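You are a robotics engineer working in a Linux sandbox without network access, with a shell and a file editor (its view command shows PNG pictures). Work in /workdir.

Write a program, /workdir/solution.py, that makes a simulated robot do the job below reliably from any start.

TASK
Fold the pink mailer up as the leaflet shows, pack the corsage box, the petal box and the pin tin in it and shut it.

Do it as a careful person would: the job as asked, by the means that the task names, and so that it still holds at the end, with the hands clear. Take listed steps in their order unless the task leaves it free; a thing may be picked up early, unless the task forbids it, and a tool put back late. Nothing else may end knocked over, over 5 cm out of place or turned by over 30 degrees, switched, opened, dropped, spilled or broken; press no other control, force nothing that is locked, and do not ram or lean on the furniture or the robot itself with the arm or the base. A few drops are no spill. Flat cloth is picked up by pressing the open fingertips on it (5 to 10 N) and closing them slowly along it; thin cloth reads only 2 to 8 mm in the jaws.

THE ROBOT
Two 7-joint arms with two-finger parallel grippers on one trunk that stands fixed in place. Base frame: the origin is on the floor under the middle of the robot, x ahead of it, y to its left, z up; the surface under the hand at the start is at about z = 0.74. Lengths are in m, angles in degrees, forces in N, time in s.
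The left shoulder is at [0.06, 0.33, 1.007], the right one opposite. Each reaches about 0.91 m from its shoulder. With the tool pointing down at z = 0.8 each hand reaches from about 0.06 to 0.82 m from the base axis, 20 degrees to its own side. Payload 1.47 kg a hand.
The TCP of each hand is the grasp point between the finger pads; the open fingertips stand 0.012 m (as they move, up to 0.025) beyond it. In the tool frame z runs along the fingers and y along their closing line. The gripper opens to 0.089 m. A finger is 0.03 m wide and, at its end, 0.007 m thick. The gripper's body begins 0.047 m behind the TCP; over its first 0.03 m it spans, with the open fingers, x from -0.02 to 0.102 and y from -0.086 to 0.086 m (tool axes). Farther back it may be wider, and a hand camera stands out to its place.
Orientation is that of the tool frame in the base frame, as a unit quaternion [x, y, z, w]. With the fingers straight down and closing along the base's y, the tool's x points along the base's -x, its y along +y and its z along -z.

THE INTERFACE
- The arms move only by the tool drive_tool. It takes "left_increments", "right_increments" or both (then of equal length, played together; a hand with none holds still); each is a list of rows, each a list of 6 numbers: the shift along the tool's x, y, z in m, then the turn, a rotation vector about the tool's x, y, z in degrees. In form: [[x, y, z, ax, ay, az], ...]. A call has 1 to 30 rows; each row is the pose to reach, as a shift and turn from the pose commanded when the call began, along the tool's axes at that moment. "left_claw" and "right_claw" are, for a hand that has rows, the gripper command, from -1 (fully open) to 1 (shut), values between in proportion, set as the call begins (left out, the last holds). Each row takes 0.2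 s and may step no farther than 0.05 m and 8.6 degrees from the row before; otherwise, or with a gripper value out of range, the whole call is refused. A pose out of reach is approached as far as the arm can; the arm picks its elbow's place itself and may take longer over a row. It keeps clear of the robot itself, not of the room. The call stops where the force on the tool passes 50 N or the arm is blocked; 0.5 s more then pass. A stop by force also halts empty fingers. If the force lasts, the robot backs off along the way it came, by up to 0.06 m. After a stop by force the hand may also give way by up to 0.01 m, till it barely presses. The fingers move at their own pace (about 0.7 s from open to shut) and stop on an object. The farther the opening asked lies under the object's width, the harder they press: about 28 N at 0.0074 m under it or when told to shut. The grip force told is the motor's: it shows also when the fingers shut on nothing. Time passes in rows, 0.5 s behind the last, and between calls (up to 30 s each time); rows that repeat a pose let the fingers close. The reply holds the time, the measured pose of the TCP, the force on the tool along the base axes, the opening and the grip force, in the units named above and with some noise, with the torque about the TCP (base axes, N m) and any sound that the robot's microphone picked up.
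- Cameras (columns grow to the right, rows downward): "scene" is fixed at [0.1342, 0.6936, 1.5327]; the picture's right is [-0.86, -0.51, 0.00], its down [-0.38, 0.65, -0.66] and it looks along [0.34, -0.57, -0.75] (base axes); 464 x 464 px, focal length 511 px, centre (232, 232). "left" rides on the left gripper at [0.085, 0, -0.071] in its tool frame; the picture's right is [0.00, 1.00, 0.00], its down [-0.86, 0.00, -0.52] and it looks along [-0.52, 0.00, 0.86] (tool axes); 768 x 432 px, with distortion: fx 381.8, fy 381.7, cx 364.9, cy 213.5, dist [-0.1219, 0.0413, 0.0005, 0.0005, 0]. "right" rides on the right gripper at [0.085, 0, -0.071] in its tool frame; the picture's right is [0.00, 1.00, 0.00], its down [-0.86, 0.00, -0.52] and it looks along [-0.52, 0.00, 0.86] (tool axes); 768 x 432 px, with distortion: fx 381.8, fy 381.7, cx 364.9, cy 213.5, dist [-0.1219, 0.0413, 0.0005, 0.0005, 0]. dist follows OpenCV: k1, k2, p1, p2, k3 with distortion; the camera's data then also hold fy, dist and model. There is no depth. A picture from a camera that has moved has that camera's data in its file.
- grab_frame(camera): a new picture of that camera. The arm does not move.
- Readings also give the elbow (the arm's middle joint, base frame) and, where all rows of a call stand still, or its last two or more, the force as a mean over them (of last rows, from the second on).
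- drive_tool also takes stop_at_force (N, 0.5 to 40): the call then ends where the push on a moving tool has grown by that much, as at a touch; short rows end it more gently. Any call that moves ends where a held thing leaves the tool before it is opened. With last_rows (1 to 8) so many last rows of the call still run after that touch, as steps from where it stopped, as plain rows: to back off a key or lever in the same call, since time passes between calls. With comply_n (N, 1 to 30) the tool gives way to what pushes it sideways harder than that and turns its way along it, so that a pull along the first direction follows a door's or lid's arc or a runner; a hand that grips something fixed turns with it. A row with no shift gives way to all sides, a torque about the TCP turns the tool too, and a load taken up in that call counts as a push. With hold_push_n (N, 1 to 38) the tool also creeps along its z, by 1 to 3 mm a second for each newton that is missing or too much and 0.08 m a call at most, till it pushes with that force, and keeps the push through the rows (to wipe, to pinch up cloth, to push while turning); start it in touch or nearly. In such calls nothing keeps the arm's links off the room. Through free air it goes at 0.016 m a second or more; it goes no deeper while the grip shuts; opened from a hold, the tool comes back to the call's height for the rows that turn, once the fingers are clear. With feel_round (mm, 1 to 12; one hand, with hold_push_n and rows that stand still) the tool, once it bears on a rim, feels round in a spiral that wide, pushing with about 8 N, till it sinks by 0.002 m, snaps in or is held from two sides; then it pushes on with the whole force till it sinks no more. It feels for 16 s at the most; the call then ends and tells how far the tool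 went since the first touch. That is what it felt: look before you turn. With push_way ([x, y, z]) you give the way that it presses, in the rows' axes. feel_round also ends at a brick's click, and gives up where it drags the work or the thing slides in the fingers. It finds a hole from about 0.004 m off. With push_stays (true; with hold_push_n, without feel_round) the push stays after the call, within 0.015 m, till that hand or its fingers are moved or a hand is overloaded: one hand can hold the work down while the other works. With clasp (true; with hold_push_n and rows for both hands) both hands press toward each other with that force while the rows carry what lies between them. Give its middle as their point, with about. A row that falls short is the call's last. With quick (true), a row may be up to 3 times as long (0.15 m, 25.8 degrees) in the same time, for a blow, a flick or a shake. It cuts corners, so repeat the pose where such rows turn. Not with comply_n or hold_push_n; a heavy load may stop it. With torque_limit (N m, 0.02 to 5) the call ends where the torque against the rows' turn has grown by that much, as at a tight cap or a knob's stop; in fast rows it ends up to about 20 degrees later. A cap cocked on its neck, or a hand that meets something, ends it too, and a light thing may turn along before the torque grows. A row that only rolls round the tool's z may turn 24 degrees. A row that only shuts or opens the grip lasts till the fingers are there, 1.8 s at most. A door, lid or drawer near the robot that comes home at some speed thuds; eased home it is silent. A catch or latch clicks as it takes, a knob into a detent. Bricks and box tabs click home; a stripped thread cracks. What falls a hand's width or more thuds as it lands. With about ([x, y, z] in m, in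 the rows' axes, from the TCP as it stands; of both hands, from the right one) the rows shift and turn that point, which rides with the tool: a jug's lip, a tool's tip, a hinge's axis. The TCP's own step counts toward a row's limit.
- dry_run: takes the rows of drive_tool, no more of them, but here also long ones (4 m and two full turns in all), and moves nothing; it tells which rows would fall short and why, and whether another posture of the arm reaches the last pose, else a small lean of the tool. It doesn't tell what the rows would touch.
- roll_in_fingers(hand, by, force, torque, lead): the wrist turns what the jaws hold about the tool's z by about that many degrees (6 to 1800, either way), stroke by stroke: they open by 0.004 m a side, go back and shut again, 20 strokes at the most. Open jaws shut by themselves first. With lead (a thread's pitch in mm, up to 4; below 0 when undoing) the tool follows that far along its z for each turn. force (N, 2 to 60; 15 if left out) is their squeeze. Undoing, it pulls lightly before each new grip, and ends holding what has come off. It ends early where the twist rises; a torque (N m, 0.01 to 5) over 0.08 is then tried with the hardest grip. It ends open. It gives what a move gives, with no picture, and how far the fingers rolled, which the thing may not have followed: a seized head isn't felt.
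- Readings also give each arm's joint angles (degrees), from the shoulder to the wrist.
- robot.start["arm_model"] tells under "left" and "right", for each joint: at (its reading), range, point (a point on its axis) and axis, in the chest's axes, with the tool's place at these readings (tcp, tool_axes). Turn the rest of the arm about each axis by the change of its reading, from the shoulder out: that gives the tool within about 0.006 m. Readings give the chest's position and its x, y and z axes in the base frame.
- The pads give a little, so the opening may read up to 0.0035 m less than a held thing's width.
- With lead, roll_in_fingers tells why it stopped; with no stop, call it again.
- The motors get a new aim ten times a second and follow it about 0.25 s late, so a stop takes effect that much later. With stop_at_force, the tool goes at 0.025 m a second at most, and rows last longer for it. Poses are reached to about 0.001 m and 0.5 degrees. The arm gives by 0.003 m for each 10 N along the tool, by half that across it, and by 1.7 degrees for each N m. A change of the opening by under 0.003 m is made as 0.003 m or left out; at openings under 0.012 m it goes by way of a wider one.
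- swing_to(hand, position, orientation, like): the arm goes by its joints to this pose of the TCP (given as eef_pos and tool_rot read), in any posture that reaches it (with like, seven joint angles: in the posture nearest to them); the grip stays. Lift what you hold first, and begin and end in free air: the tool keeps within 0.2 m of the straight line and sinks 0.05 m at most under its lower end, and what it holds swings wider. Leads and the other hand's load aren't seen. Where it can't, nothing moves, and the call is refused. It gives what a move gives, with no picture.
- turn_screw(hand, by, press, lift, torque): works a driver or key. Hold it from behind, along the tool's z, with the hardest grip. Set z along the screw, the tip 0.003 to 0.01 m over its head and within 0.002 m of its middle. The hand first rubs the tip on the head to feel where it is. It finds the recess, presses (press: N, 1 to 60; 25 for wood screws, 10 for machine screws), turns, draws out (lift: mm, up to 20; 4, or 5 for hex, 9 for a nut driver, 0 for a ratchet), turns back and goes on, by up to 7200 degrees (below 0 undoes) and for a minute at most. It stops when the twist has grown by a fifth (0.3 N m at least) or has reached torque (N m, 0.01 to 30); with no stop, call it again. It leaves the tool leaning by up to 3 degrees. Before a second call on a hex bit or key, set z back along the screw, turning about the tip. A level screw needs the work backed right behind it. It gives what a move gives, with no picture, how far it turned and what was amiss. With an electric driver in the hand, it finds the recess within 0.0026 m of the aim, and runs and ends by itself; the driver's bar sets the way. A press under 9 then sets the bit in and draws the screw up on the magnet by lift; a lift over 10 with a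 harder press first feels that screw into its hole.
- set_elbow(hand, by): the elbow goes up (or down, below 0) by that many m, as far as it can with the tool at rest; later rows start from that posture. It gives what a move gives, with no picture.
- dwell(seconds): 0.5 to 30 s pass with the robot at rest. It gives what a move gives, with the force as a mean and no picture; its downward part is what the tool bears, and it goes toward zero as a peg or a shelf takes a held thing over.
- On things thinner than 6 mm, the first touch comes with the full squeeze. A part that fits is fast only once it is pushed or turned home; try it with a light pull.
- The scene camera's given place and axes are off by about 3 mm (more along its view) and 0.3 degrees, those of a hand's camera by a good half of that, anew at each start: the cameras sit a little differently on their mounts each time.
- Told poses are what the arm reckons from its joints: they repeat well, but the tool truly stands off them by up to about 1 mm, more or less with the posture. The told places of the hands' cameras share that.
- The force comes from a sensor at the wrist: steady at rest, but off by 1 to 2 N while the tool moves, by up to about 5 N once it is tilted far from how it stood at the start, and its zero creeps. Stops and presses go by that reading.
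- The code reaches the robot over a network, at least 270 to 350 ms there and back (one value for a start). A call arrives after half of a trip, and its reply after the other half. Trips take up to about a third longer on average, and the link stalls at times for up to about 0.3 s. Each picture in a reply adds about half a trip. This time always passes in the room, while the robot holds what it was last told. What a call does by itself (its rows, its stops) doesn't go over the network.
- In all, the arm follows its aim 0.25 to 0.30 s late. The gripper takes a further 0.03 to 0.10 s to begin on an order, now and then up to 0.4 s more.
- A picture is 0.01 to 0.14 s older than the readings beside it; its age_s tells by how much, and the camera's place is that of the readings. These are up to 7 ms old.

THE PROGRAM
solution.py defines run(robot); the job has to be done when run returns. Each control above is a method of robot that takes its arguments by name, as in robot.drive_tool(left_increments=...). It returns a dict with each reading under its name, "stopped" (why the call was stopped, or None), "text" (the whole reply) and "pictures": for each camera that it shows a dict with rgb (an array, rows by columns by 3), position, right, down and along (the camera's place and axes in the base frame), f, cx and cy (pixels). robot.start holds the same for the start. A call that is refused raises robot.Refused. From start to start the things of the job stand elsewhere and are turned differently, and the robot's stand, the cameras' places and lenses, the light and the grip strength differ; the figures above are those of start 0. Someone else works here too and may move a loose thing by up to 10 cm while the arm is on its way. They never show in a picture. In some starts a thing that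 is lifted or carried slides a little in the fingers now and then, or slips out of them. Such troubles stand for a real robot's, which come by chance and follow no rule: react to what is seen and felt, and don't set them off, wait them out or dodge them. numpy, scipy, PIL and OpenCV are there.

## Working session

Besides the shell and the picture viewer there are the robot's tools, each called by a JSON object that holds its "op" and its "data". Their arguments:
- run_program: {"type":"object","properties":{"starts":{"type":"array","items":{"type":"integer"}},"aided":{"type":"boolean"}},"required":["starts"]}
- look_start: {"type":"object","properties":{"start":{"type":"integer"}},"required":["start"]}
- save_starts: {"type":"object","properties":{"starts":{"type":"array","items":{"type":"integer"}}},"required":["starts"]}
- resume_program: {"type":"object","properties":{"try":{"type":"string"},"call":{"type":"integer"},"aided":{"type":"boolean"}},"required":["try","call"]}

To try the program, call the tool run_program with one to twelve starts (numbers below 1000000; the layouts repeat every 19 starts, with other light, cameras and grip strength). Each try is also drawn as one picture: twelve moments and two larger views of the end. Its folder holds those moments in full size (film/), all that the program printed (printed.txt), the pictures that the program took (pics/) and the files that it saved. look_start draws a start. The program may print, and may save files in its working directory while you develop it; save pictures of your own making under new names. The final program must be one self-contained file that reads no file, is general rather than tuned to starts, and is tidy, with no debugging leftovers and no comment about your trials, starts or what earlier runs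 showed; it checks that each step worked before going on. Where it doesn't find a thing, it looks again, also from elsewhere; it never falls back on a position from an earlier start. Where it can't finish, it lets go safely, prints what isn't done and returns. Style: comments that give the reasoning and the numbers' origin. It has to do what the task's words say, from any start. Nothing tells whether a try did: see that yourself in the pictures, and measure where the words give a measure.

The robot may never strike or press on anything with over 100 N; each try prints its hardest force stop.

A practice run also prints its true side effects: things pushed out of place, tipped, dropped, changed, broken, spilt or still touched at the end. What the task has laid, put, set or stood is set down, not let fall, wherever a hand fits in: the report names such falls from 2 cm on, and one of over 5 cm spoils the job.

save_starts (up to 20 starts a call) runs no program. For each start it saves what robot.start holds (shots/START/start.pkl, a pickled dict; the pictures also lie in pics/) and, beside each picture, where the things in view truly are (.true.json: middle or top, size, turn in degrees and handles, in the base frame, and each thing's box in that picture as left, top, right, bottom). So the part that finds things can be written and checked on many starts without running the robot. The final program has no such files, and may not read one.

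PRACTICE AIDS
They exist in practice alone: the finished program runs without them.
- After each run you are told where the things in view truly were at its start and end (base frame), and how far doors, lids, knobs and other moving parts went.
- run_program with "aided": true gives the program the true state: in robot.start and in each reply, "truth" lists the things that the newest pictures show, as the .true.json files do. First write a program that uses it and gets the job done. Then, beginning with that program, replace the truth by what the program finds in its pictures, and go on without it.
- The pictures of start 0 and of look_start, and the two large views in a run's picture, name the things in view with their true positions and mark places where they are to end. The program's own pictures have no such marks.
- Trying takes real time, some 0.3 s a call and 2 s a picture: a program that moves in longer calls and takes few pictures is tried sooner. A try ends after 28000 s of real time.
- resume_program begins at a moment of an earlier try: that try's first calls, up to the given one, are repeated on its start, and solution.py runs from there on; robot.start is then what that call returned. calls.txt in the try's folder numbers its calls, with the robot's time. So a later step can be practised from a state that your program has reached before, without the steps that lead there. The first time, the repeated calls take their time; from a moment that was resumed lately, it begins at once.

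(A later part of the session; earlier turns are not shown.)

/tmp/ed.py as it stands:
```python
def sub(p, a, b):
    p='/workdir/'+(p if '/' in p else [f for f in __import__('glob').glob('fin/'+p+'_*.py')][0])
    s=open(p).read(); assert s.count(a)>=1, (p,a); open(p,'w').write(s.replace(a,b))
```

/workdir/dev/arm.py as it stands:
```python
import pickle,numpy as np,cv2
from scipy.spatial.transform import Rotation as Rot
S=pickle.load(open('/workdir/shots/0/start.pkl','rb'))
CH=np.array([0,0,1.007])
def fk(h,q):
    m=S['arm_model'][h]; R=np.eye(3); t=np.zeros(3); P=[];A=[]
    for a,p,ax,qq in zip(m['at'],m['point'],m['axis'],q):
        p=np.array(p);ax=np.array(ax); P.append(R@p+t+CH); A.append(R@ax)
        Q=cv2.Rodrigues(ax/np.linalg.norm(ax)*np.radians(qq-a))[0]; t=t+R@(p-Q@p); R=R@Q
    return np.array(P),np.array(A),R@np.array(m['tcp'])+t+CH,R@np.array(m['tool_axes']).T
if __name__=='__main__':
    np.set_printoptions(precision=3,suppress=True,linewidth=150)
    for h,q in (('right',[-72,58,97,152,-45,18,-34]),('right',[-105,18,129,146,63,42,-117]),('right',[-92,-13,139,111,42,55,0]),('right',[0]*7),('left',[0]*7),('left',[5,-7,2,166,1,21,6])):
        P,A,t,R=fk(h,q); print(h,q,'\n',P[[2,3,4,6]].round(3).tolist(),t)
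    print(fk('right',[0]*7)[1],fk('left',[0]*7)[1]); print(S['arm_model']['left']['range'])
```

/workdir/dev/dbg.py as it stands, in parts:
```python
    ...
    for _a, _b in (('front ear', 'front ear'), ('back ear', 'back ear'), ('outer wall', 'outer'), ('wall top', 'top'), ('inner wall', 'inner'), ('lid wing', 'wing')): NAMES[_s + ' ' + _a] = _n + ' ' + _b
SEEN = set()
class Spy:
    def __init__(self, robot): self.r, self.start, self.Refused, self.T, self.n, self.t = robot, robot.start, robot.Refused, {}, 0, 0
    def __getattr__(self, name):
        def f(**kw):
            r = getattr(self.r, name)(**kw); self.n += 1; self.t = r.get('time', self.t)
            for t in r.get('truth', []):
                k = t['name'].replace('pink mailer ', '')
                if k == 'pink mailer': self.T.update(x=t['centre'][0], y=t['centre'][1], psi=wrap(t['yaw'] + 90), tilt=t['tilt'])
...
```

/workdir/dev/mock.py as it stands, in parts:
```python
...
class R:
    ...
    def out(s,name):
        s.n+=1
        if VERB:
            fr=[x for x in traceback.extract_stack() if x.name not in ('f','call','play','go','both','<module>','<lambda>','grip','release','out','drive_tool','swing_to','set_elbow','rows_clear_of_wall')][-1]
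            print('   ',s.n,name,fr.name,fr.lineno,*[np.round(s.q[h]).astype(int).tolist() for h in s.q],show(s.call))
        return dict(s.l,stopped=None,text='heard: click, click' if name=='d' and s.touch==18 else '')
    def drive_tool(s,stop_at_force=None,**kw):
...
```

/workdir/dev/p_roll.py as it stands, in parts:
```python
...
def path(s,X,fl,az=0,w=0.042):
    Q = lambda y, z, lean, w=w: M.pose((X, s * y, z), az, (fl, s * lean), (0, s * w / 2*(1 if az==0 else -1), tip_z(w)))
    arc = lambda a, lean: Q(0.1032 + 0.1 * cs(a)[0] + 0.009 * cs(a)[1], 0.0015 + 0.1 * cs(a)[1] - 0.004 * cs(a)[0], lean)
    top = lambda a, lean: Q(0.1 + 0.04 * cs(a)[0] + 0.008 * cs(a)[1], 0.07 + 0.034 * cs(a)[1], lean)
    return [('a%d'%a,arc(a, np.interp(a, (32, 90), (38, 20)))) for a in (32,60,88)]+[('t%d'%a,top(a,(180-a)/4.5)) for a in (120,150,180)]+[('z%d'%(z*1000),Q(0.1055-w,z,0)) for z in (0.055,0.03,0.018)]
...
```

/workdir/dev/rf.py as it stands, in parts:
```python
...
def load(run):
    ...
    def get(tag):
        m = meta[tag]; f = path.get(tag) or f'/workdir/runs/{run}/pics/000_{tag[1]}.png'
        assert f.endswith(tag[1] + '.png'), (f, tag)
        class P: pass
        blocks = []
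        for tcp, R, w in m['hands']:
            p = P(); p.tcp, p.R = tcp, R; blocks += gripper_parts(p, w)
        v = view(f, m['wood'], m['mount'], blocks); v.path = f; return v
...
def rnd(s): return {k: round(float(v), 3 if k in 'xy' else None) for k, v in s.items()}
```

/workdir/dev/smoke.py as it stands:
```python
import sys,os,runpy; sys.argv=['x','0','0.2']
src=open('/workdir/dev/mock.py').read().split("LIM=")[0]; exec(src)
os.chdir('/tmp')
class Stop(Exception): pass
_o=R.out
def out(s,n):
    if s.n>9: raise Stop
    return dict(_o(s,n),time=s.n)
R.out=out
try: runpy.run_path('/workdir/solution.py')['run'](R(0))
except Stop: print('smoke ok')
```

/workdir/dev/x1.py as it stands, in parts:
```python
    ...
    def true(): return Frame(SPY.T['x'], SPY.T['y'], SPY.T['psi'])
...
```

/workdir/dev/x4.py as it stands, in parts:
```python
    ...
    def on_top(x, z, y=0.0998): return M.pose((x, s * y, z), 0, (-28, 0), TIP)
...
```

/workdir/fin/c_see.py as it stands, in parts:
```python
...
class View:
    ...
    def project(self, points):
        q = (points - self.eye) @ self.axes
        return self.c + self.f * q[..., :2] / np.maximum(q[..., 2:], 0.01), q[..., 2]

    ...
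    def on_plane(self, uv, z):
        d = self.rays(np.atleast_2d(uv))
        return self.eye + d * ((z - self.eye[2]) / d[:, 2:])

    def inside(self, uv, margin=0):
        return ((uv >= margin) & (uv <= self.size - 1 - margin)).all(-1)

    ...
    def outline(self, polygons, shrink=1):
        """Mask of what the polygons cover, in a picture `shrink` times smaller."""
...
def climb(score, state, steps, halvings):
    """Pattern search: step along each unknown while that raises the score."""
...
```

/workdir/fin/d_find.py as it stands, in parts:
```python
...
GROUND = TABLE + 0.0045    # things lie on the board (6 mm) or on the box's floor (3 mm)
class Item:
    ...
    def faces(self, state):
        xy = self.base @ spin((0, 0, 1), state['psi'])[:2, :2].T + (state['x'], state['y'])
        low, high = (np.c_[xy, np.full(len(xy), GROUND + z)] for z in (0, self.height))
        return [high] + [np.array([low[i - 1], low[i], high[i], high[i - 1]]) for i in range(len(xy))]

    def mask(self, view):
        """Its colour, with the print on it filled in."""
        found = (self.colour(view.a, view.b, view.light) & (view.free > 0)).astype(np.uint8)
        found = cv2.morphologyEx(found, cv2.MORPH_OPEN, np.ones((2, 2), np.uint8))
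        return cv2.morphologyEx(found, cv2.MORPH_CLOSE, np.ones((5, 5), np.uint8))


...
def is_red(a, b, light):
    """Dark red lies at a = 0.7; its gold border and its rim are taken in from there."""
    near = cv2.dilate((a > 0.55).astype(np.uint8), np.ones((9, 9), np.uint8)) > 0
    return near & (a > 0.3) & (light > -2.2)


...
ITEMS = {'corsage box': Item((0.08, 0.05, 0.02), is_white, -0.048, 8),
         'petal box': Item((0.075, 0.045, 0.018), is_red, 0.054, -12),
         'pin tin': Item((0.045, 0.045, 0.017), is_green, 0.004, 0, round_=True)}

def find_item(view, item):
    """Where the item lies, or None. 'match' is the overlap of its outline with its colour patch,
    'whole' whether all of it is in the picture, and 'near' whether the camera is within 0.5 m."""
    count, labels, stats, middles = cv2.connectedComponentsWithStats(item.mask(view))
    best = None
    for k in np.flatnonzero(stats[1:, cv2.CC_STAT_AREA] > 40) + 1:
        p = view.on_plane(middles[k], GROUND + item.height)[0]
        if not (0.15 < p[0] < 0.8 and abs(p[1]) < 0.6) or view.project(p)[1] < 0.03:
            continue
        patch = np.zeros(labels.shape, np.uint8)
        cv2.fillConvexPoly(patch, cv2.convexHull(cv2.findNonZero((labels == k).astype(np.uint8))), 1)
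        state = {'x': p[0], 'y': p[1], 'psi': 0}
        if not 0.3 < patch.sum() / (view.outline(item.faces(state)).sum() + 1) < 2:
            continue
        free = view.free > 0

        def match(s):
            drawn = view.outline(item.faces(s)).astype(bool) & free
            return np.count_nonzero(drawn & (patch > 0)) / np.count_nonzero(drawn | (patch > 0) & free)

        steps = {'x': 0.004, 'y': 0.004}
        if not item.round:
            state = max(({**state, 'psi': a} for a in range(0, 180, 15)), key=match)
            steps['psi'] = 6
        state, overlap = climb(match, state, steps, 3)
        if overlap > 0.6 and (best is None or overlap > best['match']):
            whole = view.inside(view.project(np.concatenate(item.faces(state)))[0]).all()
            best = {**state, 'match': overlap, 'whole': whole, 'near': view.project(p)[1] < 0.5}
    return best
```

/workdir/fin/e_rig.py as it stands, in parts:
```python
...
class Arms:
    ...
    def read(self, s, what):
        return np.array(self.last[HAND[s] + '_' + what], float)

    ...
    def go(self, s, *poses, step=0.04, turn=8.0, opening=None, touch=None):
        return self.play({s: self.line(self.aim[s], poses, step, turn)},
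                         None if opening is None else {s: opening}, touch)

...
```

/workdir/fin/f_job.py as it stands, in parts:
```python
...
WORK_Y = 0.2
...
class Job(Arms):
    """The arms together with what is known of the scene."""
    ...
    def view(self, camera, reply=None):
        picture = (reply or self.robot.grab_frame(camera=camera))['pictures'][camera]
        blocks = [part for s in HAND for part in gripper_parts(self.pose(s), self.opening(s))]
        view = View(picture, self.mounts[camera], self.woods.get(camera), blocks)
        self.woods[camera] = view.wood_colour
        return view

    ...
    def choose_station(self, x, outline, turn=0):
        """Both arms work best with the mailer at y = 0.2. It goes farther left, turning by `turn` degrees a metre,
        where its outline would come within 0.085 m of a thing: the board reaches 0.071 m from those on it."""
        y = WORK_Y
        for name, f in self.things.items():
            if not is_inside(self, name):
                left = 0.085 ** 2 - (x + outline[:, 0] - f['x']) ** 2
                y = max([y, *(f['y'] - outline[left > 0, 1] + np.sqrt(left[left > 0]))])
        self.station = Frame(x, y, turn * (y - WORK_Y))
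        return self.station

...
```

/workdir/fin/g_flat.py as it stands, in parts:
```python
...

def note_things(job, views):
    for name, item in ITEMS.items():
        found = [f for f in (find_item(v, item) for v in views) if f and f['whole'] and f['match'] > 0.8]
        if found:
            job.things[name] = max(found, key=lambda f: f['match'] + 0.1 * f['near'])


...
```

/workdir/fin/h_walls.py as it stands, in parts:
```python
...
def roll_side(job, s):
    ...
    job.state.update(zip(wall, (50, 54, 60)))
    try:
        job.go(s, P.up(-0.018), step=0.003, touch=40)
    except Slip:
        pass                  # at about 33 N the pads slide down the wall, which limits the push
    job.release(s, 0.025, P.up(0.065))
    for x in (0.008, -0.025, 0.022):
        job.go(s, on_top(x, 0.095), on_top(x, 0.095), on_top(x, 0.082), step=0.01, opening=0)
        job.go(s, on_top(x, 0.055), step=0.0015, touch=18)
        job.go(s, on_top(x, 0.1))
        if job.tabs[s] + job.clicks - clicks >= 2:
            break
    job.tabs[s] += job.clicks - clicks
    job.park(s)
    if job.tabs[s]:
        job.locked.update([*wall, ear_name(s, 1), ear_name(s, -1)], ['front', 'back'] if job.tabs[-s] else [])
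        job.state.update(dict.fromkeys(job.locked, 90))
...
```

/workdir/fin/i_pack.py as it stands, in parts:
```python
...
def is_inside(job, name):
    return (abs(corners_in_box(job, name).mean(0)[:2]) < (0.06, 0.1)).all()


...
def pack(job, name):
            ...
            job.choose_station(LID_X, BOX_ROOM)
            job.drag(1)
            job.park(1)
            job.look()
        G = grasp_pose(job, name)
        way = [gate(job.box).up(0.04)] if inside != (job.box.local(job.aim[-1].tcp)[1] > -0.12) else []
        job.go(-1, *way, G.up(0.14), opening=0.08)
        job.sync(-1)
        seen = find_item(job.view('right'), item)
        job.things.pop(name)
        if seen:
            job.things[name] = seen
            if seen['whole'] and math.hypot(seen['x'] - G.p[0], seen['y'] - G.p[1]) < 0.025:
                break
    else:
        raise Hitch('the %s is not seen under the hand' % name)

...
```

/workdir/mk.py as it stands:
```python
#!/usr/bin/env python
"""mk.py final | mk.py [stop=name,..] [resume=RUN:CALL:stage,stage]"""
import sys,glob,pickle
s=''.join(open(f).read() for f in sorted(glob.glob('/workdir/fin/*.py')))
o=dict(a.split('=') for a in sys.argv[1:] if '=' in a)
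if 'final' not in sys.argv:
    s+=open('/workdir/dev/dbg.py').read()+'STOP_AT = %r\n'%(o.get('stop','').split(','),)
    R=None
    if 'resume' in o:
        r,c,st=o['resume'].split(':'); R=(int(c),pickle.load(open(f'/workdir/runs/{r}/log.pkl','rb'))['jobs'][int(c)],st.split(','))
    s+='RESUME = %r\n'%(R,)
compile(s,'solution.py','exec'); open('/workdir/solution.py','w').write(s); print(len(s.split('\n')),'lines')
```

{"op": "resume_program", "data": {"try": "056_start8", "call": 210, "aided": true}}

```text
start 8: the program crashed; ended at 420 s after 7 calls; force stops 0; side effects: mailer front is still touched; picture: runs/057_start8/film.png
truly, at the start (base frame, m): pink mailer middle [0.438, 0.255, 0.741], turned -103.0 degrees; corsage box middle [0.511, 0.004, 0.756], turned 34.0 degrees; pink mailer inside top [0.442, 0.254, 0.743], turned -103.0 degrees; petal box middle [0.559, -0.066, 0.755], turned 34.0 degrees; pin tin middle [0.607, -0.136, 0.754], turned 34.0 degrees; order board middle [0.559, -0.066, 0.743], turned 34.0 degrees; pink mailer front wall middle [0.347, 0.276, 0.741], turned to 0.0 degrees (shut 90.0, open 0.0); pink mailer left outer wall middle [0.468, 0.387, 0.741], turned to 0.0 degrees (shut 90.0, open 0.0); pink mailer left front ear middle [0.377, 0.4, 0.741], turned to -0.0 degrees (shut 90.0, open 0.0); pink mailer right inner wall middle [0.392, 0.056, 0.741], turned to 0.0 degrees (shut 90.0, open 0.0); pink mailer left wall top middle [0.476, 0.421, 0.741], turned to 0.0 degrees (shut 90.0, open 0.0); pink mailer back wall middle [0.529, 0.234, 0.741], turned to -0.0 degrees (shut 90.0, open 0.0); pink mailer right wall top middle [0.4, 0.089, 0.741], turned to 0.0 degrees (shut 90.0, open 0.0); pink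 mailer left back ear middle [0.556, 0.359, 0.741], turned to 0.0 degrees (shut 90.0, open 0.0); pink mailer right back ear middle [0.499, 0.11, 0.741], turned to 0.0 degrees (shut 90.0, open 0.0); pink mailer left inner wall middle [0.483, 0.454, 0.741], turned to 0.0 degrees (shut 90.0, open 0.0)
truly, at the end (base frame, m): pink mailer middle [0.489, 0.327, 0.742], turned -85.0 degrees; pink mailer inside top [0.493, 0.328, 0.743], turned -85.0 degrees; petal box middle [0.559, -0.066, 0.755], turned 34.0 degrees; pin tin middle [0.607, -0.136, 0.754], turned 34.0 degrees; pink mailer left wall top middle [0.481, 0.427, 0.805], turned to 89.9 degrees (shut 90.0, open 0.0); pink mailer right front ear middle [0.463, 0.224, 0.772], turned to 87.4 degrees (shut 90.0, open 0.0); pink mailer front wall middle [0.428, 0.322, 0.773], turned to 90.0 degrees (shut 90.0, open 0.0); pink mailer left lid wing middle [0.548, 0.448, 0.865], turned to 6.8 degrees (shut 90.0, open 0.0); pink mailer left inner wall middle [0.481, 0.424, 0.774], turned to 89.4 degrees (shut 90.0, open 0.0); pink mailer left outer wall middle [0.48, 0.431, 0.773], turned to 89.6 degrees (shut 90.0, open 0.0); pink mailer left back ear middle [0.516, 0.43, 0.773], turned to 89.5 degrees (shut 90.0, open 0.0); pink mailer right outer wall middle [0.499, 0.2, 0.763], turned to 40.3 degrees (shut 90.0, open 0.0); pink mailer right back ear middle [0.533, 0.228, 0.773], turned to 83.1 degrees (shut 90.0, open 0.0); pink mailer lid middle [0.56, 0.334, 0.864], turned to -4.5 degrees (shut 90.0, open 0.0); pink mailer right inner wall middle [0.504, 0.149, 0.808], turned to 1.2 degrees (shut 90.0, open 0.0); pink mailer back wall middle [0.551, 0.333, 0.773], turned to 87.6 degrees (shut 90.0, open 0.0)
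truly, parts that move: pink mailer front wall turns from 90 (shut) to 0 (open) degrees: 0 at the start, 0 to 160.5 on the way, 90 at the end; pink mailer left outer wall turns from 90 (shut) to 0 (open) degrees: 0 at the start, 0 to 90.4 on the way, 89.6 at the end; pink mailer left front ear turns from 90 (shut) to 0 (open) degrees: -0 at the start, -75.6 to 163.4 on the way, 89.6 at the end; pink mailer right inner wall turns from 90 (shut) to 0 (open) degrees: 0 at the start, 0 to 6.1 on the way, 1.2 at the end; pink mailer left wall top turns from 90 (shut) to 0 (open) degrees: 0 at the start, 0 to 99 on the way, 89.9 at the end; pink mailer back wall turns from 90 (shut) to 0 (open) degrees: -0 at the start, -0.1 to 163 on the way, 87.6 at the end; pink mailer right wall top turns from 90 (shut) to 0 (open) degrees: 0 at the start, 0 to 6.9 on the way, 1.2 at the end; pink mailer left back ear turns from 90 (shut) to 0 (open) degrees: 0 at the start, -78.8 to 162.7 on the way, 89.5 at the end
Traceback (most recent call last):
  File "solution.py", line 1868, in run
    print(x, y, F, a, {k: round(T[k], 1) for k in ('L outer', 'L top', 'L inner', 'back', 'front')})
                                ~^^^
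KeyError: 'back'
```

```bash
cd /workdir; cat > /tmp/e1.py <<'EOF'
exec(open('/tmp/ed.py').read())
sub('h', "job.go(s, on_top(x, 0.055), step=0.0015, touch=18)", "job.go(s, on_top(x, 0.05), step=0.0015, touch=28)")
EOF
python /tmp/e1.py; sed -i 's/s.touch==18/s.touch==28/' dev/mock.py; ls runs/052_start13/pics | grep png | tr '\n' ' ' | cut -c1-2000 | tail -c 600; ls runs/051_start0/pics | grep png | tr '\n' ' ' | tail -c 500; cat dev/rf.py | head -30
```

```text
183_left.png 184_right.png 193_left.png 194_right.png 216_left.png 217_right.png 223_left.png 224_right.png 241_left.png 242_right.png 252_left.png 253_right.png 259_left.png 260_right.png 272_left.png 273_right.png 280_left.png 281_right.png 299_left.png 300_right.png 306_left.png 307_right.png 327_left.png 328_right.png 335_right.png 342_left.png 348_right.png 349_left.png 353_right.png 359_left.png 365_right.png 366_left.png 371_right.png 372_left.png 375_right.png 376_scene.png 378_right.png 379_scene.png 381_right.png 382_scene.png 384_right.png 385_scene.png 387_right.png 388_scene.png 
182_right.png 200_left.png 201_right.png 211_left.png 212_right.png 218_left.png 219_right.png 231_left.png 232_right.png 239_left.png 240_right.png 264_left.png 265_right.png 270_left.png 271_right.png 293_left.png 294_right.png 302_right.png 308_left.png 315_right.png 316_left.png 320_right.png 321_left.png 325_right.png 331_left.png 338_right.png 339_left.png 342_right.png 349_left.png 355_right.png 356_left.png 360_left.png 361_right.png 400_left.png 401_right.png 419_left.png 420_right.png """replay the fits of a run"""
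exec(open('/workdir/dev/tv.py').read())
def load(run):
    L = pickle.load(open(f'/workdir/runs/{run}/log.pkl', 'rb'))
    files = sorted(glob.glob(f'/workdir/runs/{run}/pics/*.png'), key=lambda f: int(f.split('/')[-1].split('_')[0]))
    own = [m for m in L['views'] if m['tag'][0]]
    path = {m['tag']: f for m, f in zip(own[::-1], files[::-1])}
    meta = {m['tag']: m for m in L['views']}
    def get(tag):
        m = meta[tag]; f = path.get(tag) or f'/workdir/runs/{run}/pics/000_{tag[1]}.png'
        assert f.endswith(tag[1] + '.png'), (f, tag)
        class P: pass
        blocks = []
        for tcp, R, w in m['hands']:
            p = P(); p.tcp, p.R = tcp, R; blocks += gripper_parts(p, w)
        v = view(f, m['wood'], m['mount'], blocks); v.path = f; return v
    L['get'] = get
    return L
def rnd(s): return {k: round(float(v), 3 if k in 'xy' else None) for k, v in s.items()}
```

```bash
cd /workdir; cat > /tmp/p4.py <<'EOF'
exec(open('/workdir/dev/rf.py').read())
ims=[]
for run,names in (('052_start13',('348','365','371')),('051_start0',('315','338','355'))):
    L=load(run)
    for m in L['views']:
        if m['tag'][1]=='right' and m['tag'][0]>250:
            v=L['get'](m['tag'])
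            if v.path.split('/')[-1][:3] not in names: continue
            im=v.rgb.copy()
            for n,it in ITEMS.items():
                c,_=cv2.findContours(it.mask(v),cv2.RETR_LIST,cv2.CHAIN_APPROX_NONE); cv2.drawContours(im,c,-1,{'c':(0,0,255),'pe':(255,255,0),'pi':(0,255,0)}[n[:2] if n[0]=='p' else 'c'],1)
                f=find_item(v,it); print(run,m['tag'],n,f and rnd({k:f[k] for k in ('x','y','psi')}),f and round(f['match'],2),f and f['whole'])
            ims.append(im[:,100:660])
cv2.imwrite('/tmp/a.png',np.vstack([np.hstack(ims[:3]),np.hstack(ims[3:])])[...,::-1])
EOF
python /tmp/p4.py
```

```text
052_start13 (304, 'right') corsage box {'x': 0.447, 'y': 0.152, 'psi': 0} 0.9 True
052_start13 (304, 'right') petal box None None None
052_start13 (304, 'right') pin tin None None None
052_start13 (320, 'right') corsage box {'x': 0.447, 'y': 0.152, 'psi': 0} 0.9 True
052_start13 (320, 'right') petal box {'x': 0.44, 'y': 0.252, 'psi': 180} 0.77 True
052_start13 (320, 'right') pin tin None None None
052_start13 (325, 'right') corsage box {'x': 0.448, 'y': 0.153, 'psi': 1} 0.89 True
052_start13 (325, 'right') petal box {'x': 0.435, 'y': 0.247, 'psi': 166} 0.71 True
052_start13 (325, 'right') pin tin None None None
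051_start0 (270, 'right') corsage box {'x': 0.425, 'y': 0.141, 'psi': 90} 0.69 True
051_start0 (270, 'right') petal box None None None
051_start0 (270, 'right') pin tin None None None
051_start0 (292, 'right') corsage box {'x': 0.447, 'y': 0.153, 'psi': 0} 0.88 True
051_start0 (292, 'right') petal box {'x': 0.442, 'y': 0.252, 'psi': 178} 0.86 True
051_start0 (292, 'right') pin tin None None None
051_start0 (308, 'right') corsage box {'x': 0.445, 'y': 0.155, 'psi': -2} 0.89 True
051_start0 (308, 'right') petal box {'x': 0.442, 'y': 0.255, 'psi': 181} 0.86 True
051_start0 (308, 'right') pin tin {'x': 0.434, 'y': 0.208, 'psi': 0} 0.87 True
```

View /tmp/a.png

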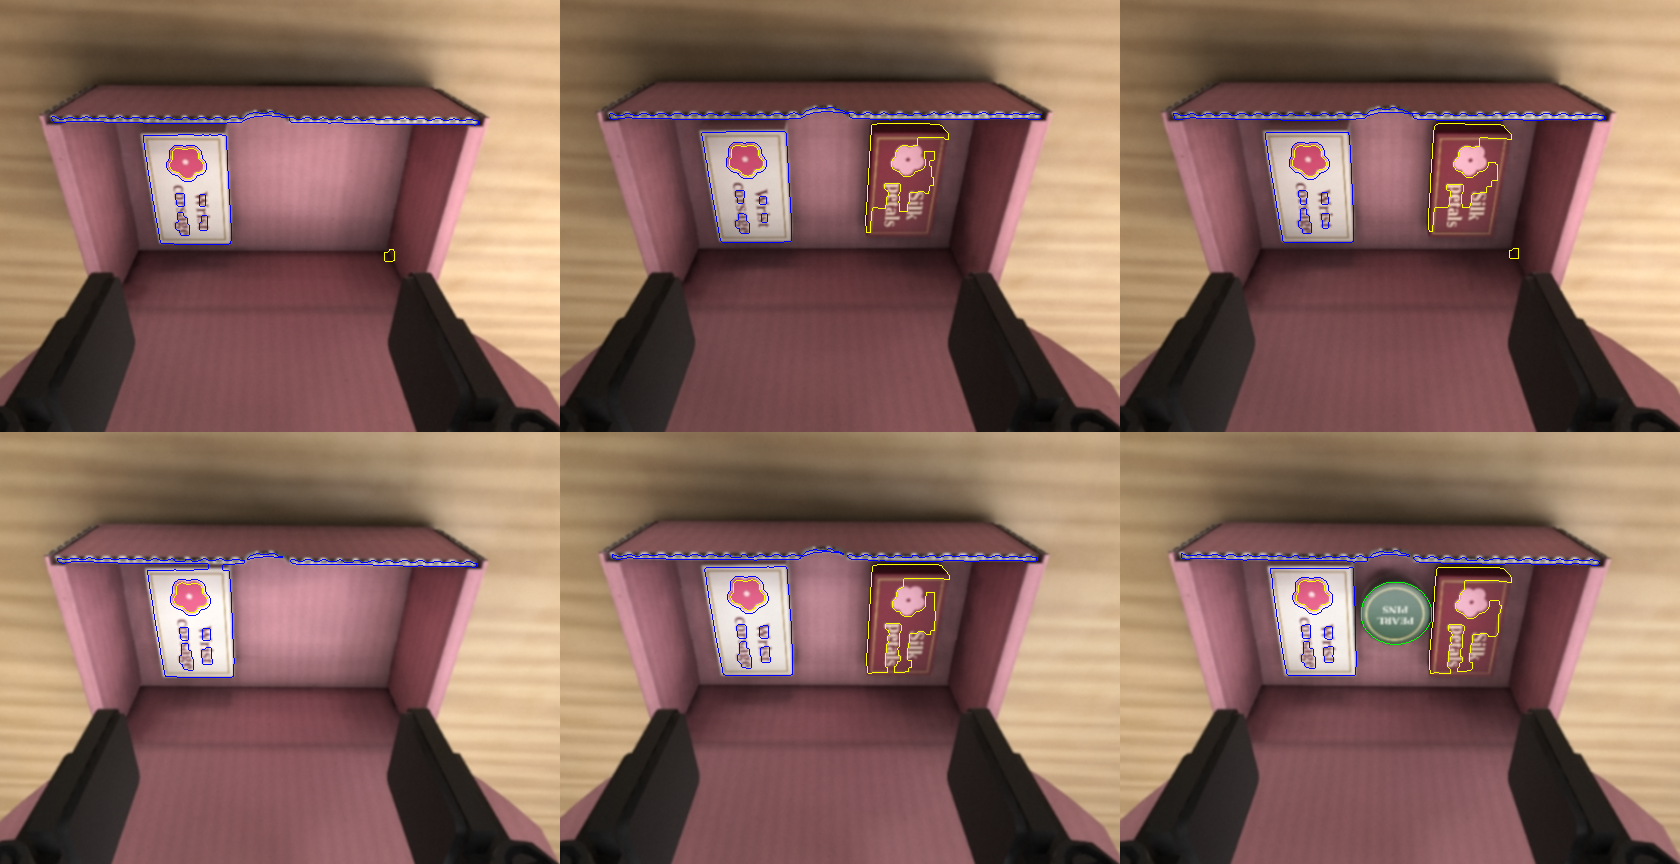

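```bash
cd /workdir; cat > /tmp/p4.py <<'EOF'
exec(open('/workdir/dev/rf.py').read())
ims=[]
for run,names in (('052_start13',('365',)),('051_start0',('355',))):
    L=load(run)
    for m in L['views']:
        if m['tag'][1]=='right' and m['tag'][0]>250:
            v=L['get'](m['tag'])
            if v.path.split('/')[-1][:3] not in names: continue
            for n,(u,w) in dict(petalR=(470,200),petalR2=(468,222),petalL=(425,170),side=(440,130),floor=(380,215),floorR=(497,190),wallR=(520,190),corner=(490,255),back=(380,265),lid=(380,350),gold=(475,200)).items(): print(run[4:],n,*['%.2f'%c[w-1:w+2,u-1:u+2].mean() for c in (v.a,v.b,v.light)],end=' | ')
            print()
            g=lambda x,lo,hi:(np.clip((x-lo)/(hi-lo),0,1)*255).astype('u1')[60:330,150:600]
            ims.append(np.hstack([g(v.a,0,0.7),g(v.b,0,0.6),g(v.a-v.b,-0.3,0.5)]))
cv2.imwrite('/tmp/a.png',np.vstack(ims))
EOF
python /tmp/p4.py | sed 's/start[0-9]* //g'
```

```text
petalR 0.40 0.25 -0.36 | petalR2 0.26 0.19 -0.32 | petalL 0.63 0.45 -0.26 | side 0.94 0.51 -1.41 | floor 0.18 0.33 -0.05 | floorR 0.16 0.32 -0.58 | wallR 0.42 0.33 -0.62 | corner 0.46 0.34 -1.57 | back 0.37 0.34 -0.60 | lid 0.25 0.31 -0.19 | gold 0.41 0.31 -0.47 | 
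petalR 0.55 0.40 -0.66 | petalR2 0.50 0.36 -0.71 | petalL 0.62 0.41 -0.53 | side -0.08 0.25 -0.40 | floor 0.17 0.30 -0.24 | floorR 0.21 0.30 -0.75 | wallR 0.43 0.33 -0.82 | corner 0.41 0.29 -1.55 | back 0.35 0.32 -0.84 | lid 0.25 0.29 -0.39 | gold 0.37 0.20 -0.53 | 
```

View /tmp/a.png

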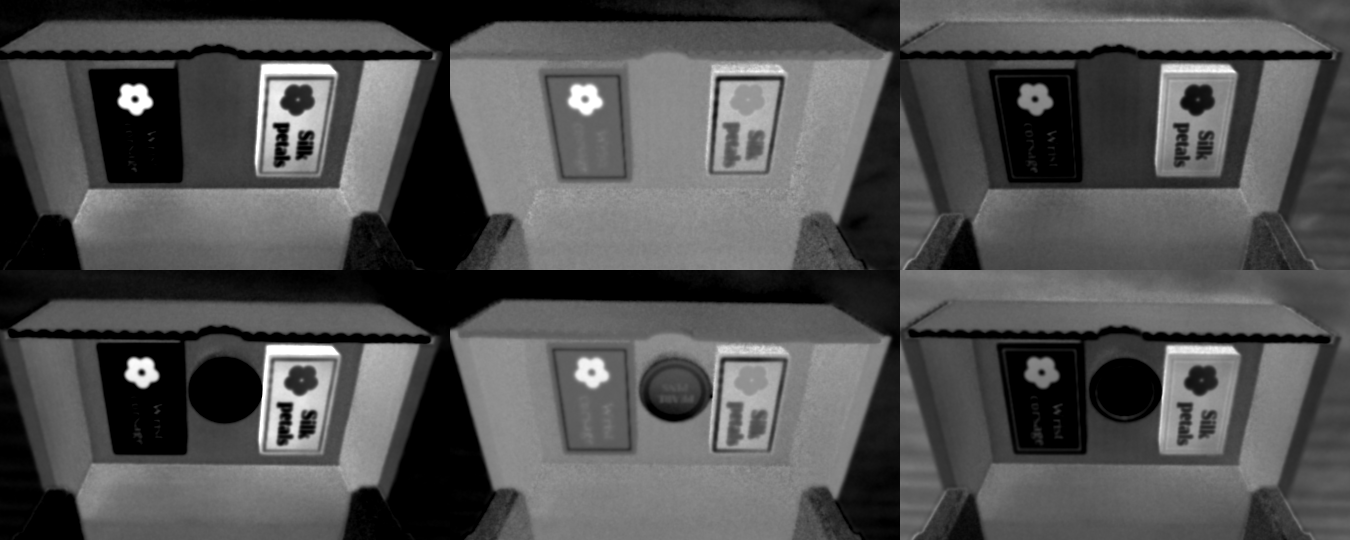

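```bash
cd /workdir; cat > /tmp/e1.py <<'EOF'
exec(open('/tmp/ed.py').read())
sub('d', """    def mask(self, view):
        \"\"\"Its colour, with the print on it filled in.\"\"\"
        found = (self.colour(view.a, view.b, view.light) & (view.free > 0)).astype(np.uint8)
""", """    def mask(self, view, free):
        \"\"\"Its colour, with the print on it filled in.\"\"\"
        found = self.colour(view.a * free, view.b * free, view.light).astype(np.uint8)
""")
sub('d', """    \"\"\"Dark red lies at a = 0.7; its gold border and its rim are taken in from there.\"\"\"
    near = cv2.dilate((a > 0.55).astype(np.uint8), np.ones((9, 9), np.uint8)) > 0
    return near & (a > 0.3) & (light > -2.2)
""", """    \"\"\"Dark red lies at a = 0.7. Its gold border and its sheen, at 0.4, are taken in from there.\"\"\"
    reddish = (a > 0.31) & (light > -2.2)
    labels = cv2.connectedComponents(reddish.astype(np.uint8))[1]
    return np.isin(labels, labels[reddish & (a > 0.55)])
""")
s=open('fin/d_find.py').read()
s=s[:s.index('def find_item')]+'''def find_item(view, item, mailer=None):
    """Where the item lies, or None. 'match' is the overlap of its top with its colour patch,
    'whole' whether most of that is in sight, and 'near' whether the camera is within 0.5 m.
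    A folded mailer's walls are left out, since their shade is reddish and their cut edges are white."""
    free = view.free > 0
    if mailer:
        free &= cv2.dilate(view.outline(faces(mailer)[2:]), np.ones((9, 9), np.uint8)) == 0
    count, labels, stats, middles = cv2.connectedComponentsWithStats(item.mask(view, free))
    best = None
    for k in np.flatnonzero(stats[1:, cv2.CC_STAT_AREA] > 40) + 1:
        p = view.on_plane(middles[k], GROUND + item.height)[0]
        if not (0.15 < p[0] < 0.8 and abs(p[1]) < 0.6) or view.project(p)[1] < 0.03:
            continue
        patch = np.zeros(labels.shape, np.uint8)
        cv2.fillConvexPoly(patch, cv2.convexHull(cv2.findNonZero((labels == k).astype(np.uint8))), 1)
        patch, state = (patch > 0) & free, {'x': p[0], 'y': p[1], 'psi': 0}
        if not 0.3 < patch.sum() / (view.outline(item.faces(state)).sum() + 1) < 2:
            continue

        def match(s):
            """Its sides take on the colour of what they face, so they count neither way."""
            top, body = (view.outline(item.faces(s)[:n]) > 0 for n in (1, None))
            return np.count_nonzero(top & patch) / (np.count_nonzero(top & free | patch & ~body) + 1)

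        steps = {'x': 0.004, 'y': 0.004}
        if not item.round:
            state = max(({**state, 'psi': a} for a in range(0, 180, 15)), key=match)
            steps['psi'] = 6
        state, overlap = climb(match, state, steps, 3)
        if overlap > 0.6 and (best is None or overlap > best['match']):
            top = item.faces(state)[0]
            whole = view.inside(view.project(top)[0]).all() and free[view.outline([top]) > 0].mean() > 0.7
            best = {**state, 'match': overlap, 'whole': whole, 'near': view.project(p)[1] < 0.5}
    return best
'''
open('fin/d_find.py','w').write(s)
sub('g', """def note_things(job, views):
    for name, item in ITEMS.items():
        found = [f for f in (find_item(v, item) for v in views) if f and f['whole'] and f['match'] > 0.8]
""", """def note_things(job, views):
    for name, item in ITEMS.items():
        found = [f for f in (find_item(v, item, job.state) for v in views) if f and f['whole'] and f['match'] > 0.78]
""")
sub('i', "seen = find_item(job.view('right'), item)", "seen = find_item(job.view('right'), item, job.state)")
EOF
python /tmp/e1.py; cat > /tmp/p4.py <<'EOF'
exec(open('/workdir/dev/rf.py').read())
import time
for run in ('052_start13','051_start0'):
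    L=load(run)
    for m in L['views']:
        if m['tag'][1]=='right' and m['tag'][0]>250:
            v=L['get'](m['tag']); F=[f for f in L['fits'] if f['tags'][0][0]<=m['tag'][0]+1][-1]; st=F['fit'][0]
            T=F['truth']; out=''
            for n,it in ITEMS.items():
                f=find_item(v,it,st)
                if f: out+=' | %s e %.1f %.1f psi %.0f m %.2f %s'%(n[:3],1e3*(f['x']-T[n][0]),1e3*(f['y']-T[n][1]),f['psi'],f['match'],'' if f['whole'] else 'part')
            if out: print(run[4:],m['tag'][0],out)
# start pictures
for k in range(19):
    S=pickle.load(open(f'shots/{k}/start.pkl','rb'))
    TR={t['name']:t for f in glob.glob(f'shots/{k}/pics/*.true.json') for t in (lambda d:d if isinstance(d,list) else d.get('things',d))(json.load(open(f)))}
    class Rb: start=S
    job=Job(Rb); out=''
    for cam in ('right','scene'):
        v=job.view(cam,S); out+=' || '
        for n,it in ITEMS.items():
            f=find_item(v,it)
            if f: out+=' %s %.0f,%.0f %.2f%s'%(n[:3],1e3*(f['x']-TR[n]['centre'][0]),1e3*(f['y']-TR[n]['centre'][1]),f['match'],'' if f['whole'] else 'p')
    print(k,out)
EOF
python /tmp/p4.py
```

```text
start13 292  | cor e 0.1 -1.5 psi 43 m 0.95  | pet e -0.7 -0.9 psi 44 m 0.99  | pin e -2.2 -0.4 psi 0 m 0.96 
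start13 304  | cor e 2.9 0.8 psi 0 m 0.99 
start13 308  | cor e 76.6 -694.7 psi 68 m 0.67 part | pet e -0.3 -1.5 psi 44 m 0.96  | pin e -2.0 -0.8 psi 0 m 0.96 
start13 320  | cor e 0.4 0.7 psi 0 m 1.00  | pet e -1.8 0.9 psi 1 m 0.99 
start13 325  | cor e 1.4 0.6 psi 0 m 0.99  | pet e -1.9 0.5 psi 0 m 0.99 
start13 329  | pin e -0.1 -3.0 psi 0 m 0.93 
start13 332  | pin e 150.3 -497.9 psi 0 m 0.66 
start13 335  | pin e -5.1 -1.8 psi 0 m 0.95 
start13 338  | cor e 162.6 -683.9 psi 174 m 0.91 part | pin e 2.3 1.0 psi 0 m 0.95 
start13 341  | pin e 120.7 -453.2 psi 0 m 0.67 
start0 258  | cor e 1.7 -1.5 psi 90 m 0.95  | pet e -0.3 -1.8 psi 90 m 0.99  | pin e -1.1 -1.6 psi 0 m 0.96 
start0 270  | cor e 0.1 1.0 psi 1 m 0.98 
start0 275  | cor e 0.9 1.5 psi 2 m 0.97 
start0 280  | pet e 1.0 -1.3 psi 90 m 0.96  | pin e -0.4 -1.5 psi 0 m 0.96 
start0 292  | cor e 1.7 1.1 psi 1 m 0.97  | pet e -0.5 0.4 psi 1 m 1.00 
start0 296  | pin e 0.9 -1.7 psi 0 m 0.94 
start0 308  | cor e -1.5 2.0 psi 0 m 0.97  | pet e -0.9 1.2 psi 0 m 0.99  | pin e -0.3 1.2 psi 0 m 0.98 
start0 314  | cor e 0.1 -2.1 psi -1 m 0.96  | pet e -0.0 -9.1 psi 1 m 0.99  | pin e 1.2 -1.9 psi 0 m 0.97 
start0 352  | cor e 1.6 -3.0 psi -2 m 0.97  | pet e 5.4 -7.0 psi 0 m 0.91  | pin e 1.4 -3.5 psi 0 m 0.96 Traceback (most recent call last):
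  File "/tmp/p4.py", line 18, in <module>
    job=Job(Rb); out=''
        ^^^
NameError: name 'Job' is not defined
```

```bash
cd /workdir; cat > /tmp/e1.py <<'EOF'
exec(open('/tmp/ed.py').read())
sub('d', '''def find_item(view, item, mailer=None):
    """Where the item lies, or None. 'match' is the overlap of its top with its colour patch,
    'whole' whether most of that is in sight, and 'near' whether the camera is within 0.5 m.
    A folded mailer's walls are left out, since their shade is reddish and their cut edges are white."""
''', '''def find_item(view, item, mailer, around=(0.45, 0), within=0.5):
    """Where the item lies in the area given, or None. 'match' is the overlap of its top with its colour
    patch, 'whole' whether most of that is in sight, and 'near' whether the camera is within 0.5 m.
    The mailer's walls are left out, since their shade is reddish and their cut edges are white."""
''')
sub('d', "if not (0.15 < p[0] < 0.8 and abs(p[1]) < 0.6) or view.project(p)[1] < 0.03:", "if not 0.15 < p[0] < 0.8 or np.linalg.norm(p[:2] - around) > within or view.project(p)[1] < 0.03:")
sub('d', """    best = None
    for k in np.flatnonzero""", """    found = []
    for k in np.flatnonzero""")
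sub('d', "if overlap > 0.6 and (best is None or overlap > best['match']):", "if overlap > 0.7:")
sub('d', """            best = {**state, 'match': overlap, 'whole': whole, 'near': view.project(p)[1] < 0.5}
    return best
""", """            found.append({**state, 'match': overlap, 'whole': whole, 'near': view.project(p)[1] < 0.5})
    return max(found, key=lambda f: f['match'] + 0.2 * f['whole'], default=None)
""")
sub('i', "seen = find_item(job.view('right'), item, job.state)", "seen = find_item(job.view('right'), item, job.state, G.p[:2], 0.15)")
EOF
python /tmp/e1.py; cat > /tmp/p5.py <<'EOF'
import pickle,glob,json
exec(''.join(open(f).read() for f in sorted(glob.glob('fin/*.py'))))
for k in range(19):
    S=pickle.load(open(f'shots/{k}/start.pkl','rb'))
    TR={t['name']:t for f in glob.glob(f'shots/{k}/pics/*.true.json') for t in (lambda d:d if isinstance(d,list) else d.get('things',d))(json.load(open(f)))}
    class Rb: start=S
    job=Job(Rb); out=''
    for cam in ('right','scene','left'):
        v=job.view(cam,S); out+=' |'
        for n,it in ITEMS.items():
            f=find_item(v,it,{})
            if f: out+=' %s %.0f,%.0f %.2f%s'%(n[:2],1e3*(f['x']-TR[n]['centre'][0]),1e3*(f['y']-TR[n]['centre'][1]),f['match'],'' if f['whole'] else 'p')
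    print(k,out)
EOF
python /tmp/p5.py
```

```text
0  | co 3,-1 0.99p | co 1,0 0.91 pe -1,-3 0.97 pi -2,-4 0.98 | co -0,-3 0.99p
1  | co -3,1 0.94 pe -1,1 0.97 pi -0,2 0.96 | co -13,11 0.97 pe -17,16 0.96 pi -22,19 0.95 | pi 1,6 0.99p
2  | co 1,-2 0.95 pe 2,-1 0.98 pi 4,-3 0.96 | co -1,6 0.98 pe -1,6 0.96 pi 0,6 0.94 |
3  | co 1,1 0.94 pe 3,1 0.98 pi 4,1 0.96 | co -0,-11 0.99 pe -0,-10 0.97 pi -2,-10 0.93 | pe 2,4 0.98p pi -0,-2 0.97p
4  | co -0,2 0.99p pe -1,1 0.99 pi 0,2 0.96 | pe -5,-0 0.92 pi -2,-3 0.98 |
5  | co 2,-0 0.99 pe 2,-0 0.97 pi 1,-2 0.96 | | co 3,-2 0.98 pe 3,2 0.99p
6  | co 3,1 0.95 pe 2,1 0.98 pi 1,3 0.95 | co 1,18 0.97 pe 2,19 0.97 pi 0,16 0.98 | co 3,3 1.00p pe 2,2 0.99 pi 1,2 0.96
7  | pe 2,-0 0.97p pi 2,1 0.93 | co -9,-21 0.89 pe -8,-11 0.96 pi -8,-14 0.99 | pi 3,1 0.96p
8  | co 3,1 0.93 pe 4,-1 0.98 pi 6,-2 0.95 | co 0,-2 0.91 | co 5,-1 0.95 pe 5,-1 0.99p
9  | co 1,-0 0.97 pe 1,1 0.99 pi -0,3 0.94 | pi -2,-5 0.98 | co -165,665 0.87 pe 12,7 0.91p pi 2,-4 0.96
10  | co 0,-2 0.95 pe 2,-2 0.99 pi 4,-1 0.95 | co -14,26 0.80 pe -10,12 0.96 pi -9,6 0.99 | pe 1,1 0.98p pi 3,1 0.96
11  | co 4,-1 0.96p pe 3,-1 0.98 pi 5,-3 0.96 | co -5,8 0.95 pi -5,8 0.97 | pe 2,-5 1.00p pi 3,-11 0.95
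12  | co 0,-0 0.99 pe -0,1 0.97 pi -1,2 0.94 | co -0,-7 0.83 pe 3,-14 0.95 pi 5,-15 0.97 |
13  | co 1,-2 0.95 pe 0,-2 0.99 pi 0,-0 0.93 | co 4,-7 0.95 pe 4,-6 0.97 pi 5,-7 0.95 | pi 1,2 0.99p
14  | co 1,3 0.94 pe 1,1 0.99 pi -1,0 0.91 | pe 3,2 0.86 pi 1,2 0.98 |
15  | co 2,2 0.95 pe 1,1 0.99 pi 2,2 0.96 | co -4,-4 0.97 pe -5,-3 0.98 pi -4,-2 0.98 | co -1,-5 0.95p pe 9,4 0.91p
16  | co 1,-1 0.99 pe -1,-2 0.98 pi 1,-1 0.96 | co -21,37 0.91 pe -11,35 0.94 pi -12,32 0.98 | co 4,-3 1.00p
17  | co 0,2 0.97p pe 1,2 0.98 pi 2,3 0.97 | co -10,14 0.94 pi -7,4 0.99 | pi -1,-2 0.97
18  | co 5,0 0.98 pe 4,-1 0.99 pi 6,-0 0.98p | co 3,-0 0.98 pe 4,1 0.99 pi 3,1 0.98 |
```

```bash
cd /workdir; cat > /tmp/e1.py <<'EOF'
exec(open('/tmp/ed.py').read())
sub('f', "            if not is_inside(self, name):\n", "            if f['y'] < WORK_Y and not is_inside(self, name):\n")
sub('dev/dbg.py', "SEEN = set()\n", """SEEN = set()
import builtins
def print(*a):
    line = ' '.join(map(str, a))
    with open('dbg.txt', 'a') as o: o.write(line + '\\n')
    if not line.startswith(('fit', '==', '  mounts', '  things')) and 'click' not in line: builtins.print(line)
""")
EOF
python /tmp/e1.py; python mk.py; python dev/smoke.py | tail -2
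```

```text
1868 lines
Stopped: the blank or the table's edge was not found. Not done: finding the things, folding the mailer, packing, shutting the mailer.
```

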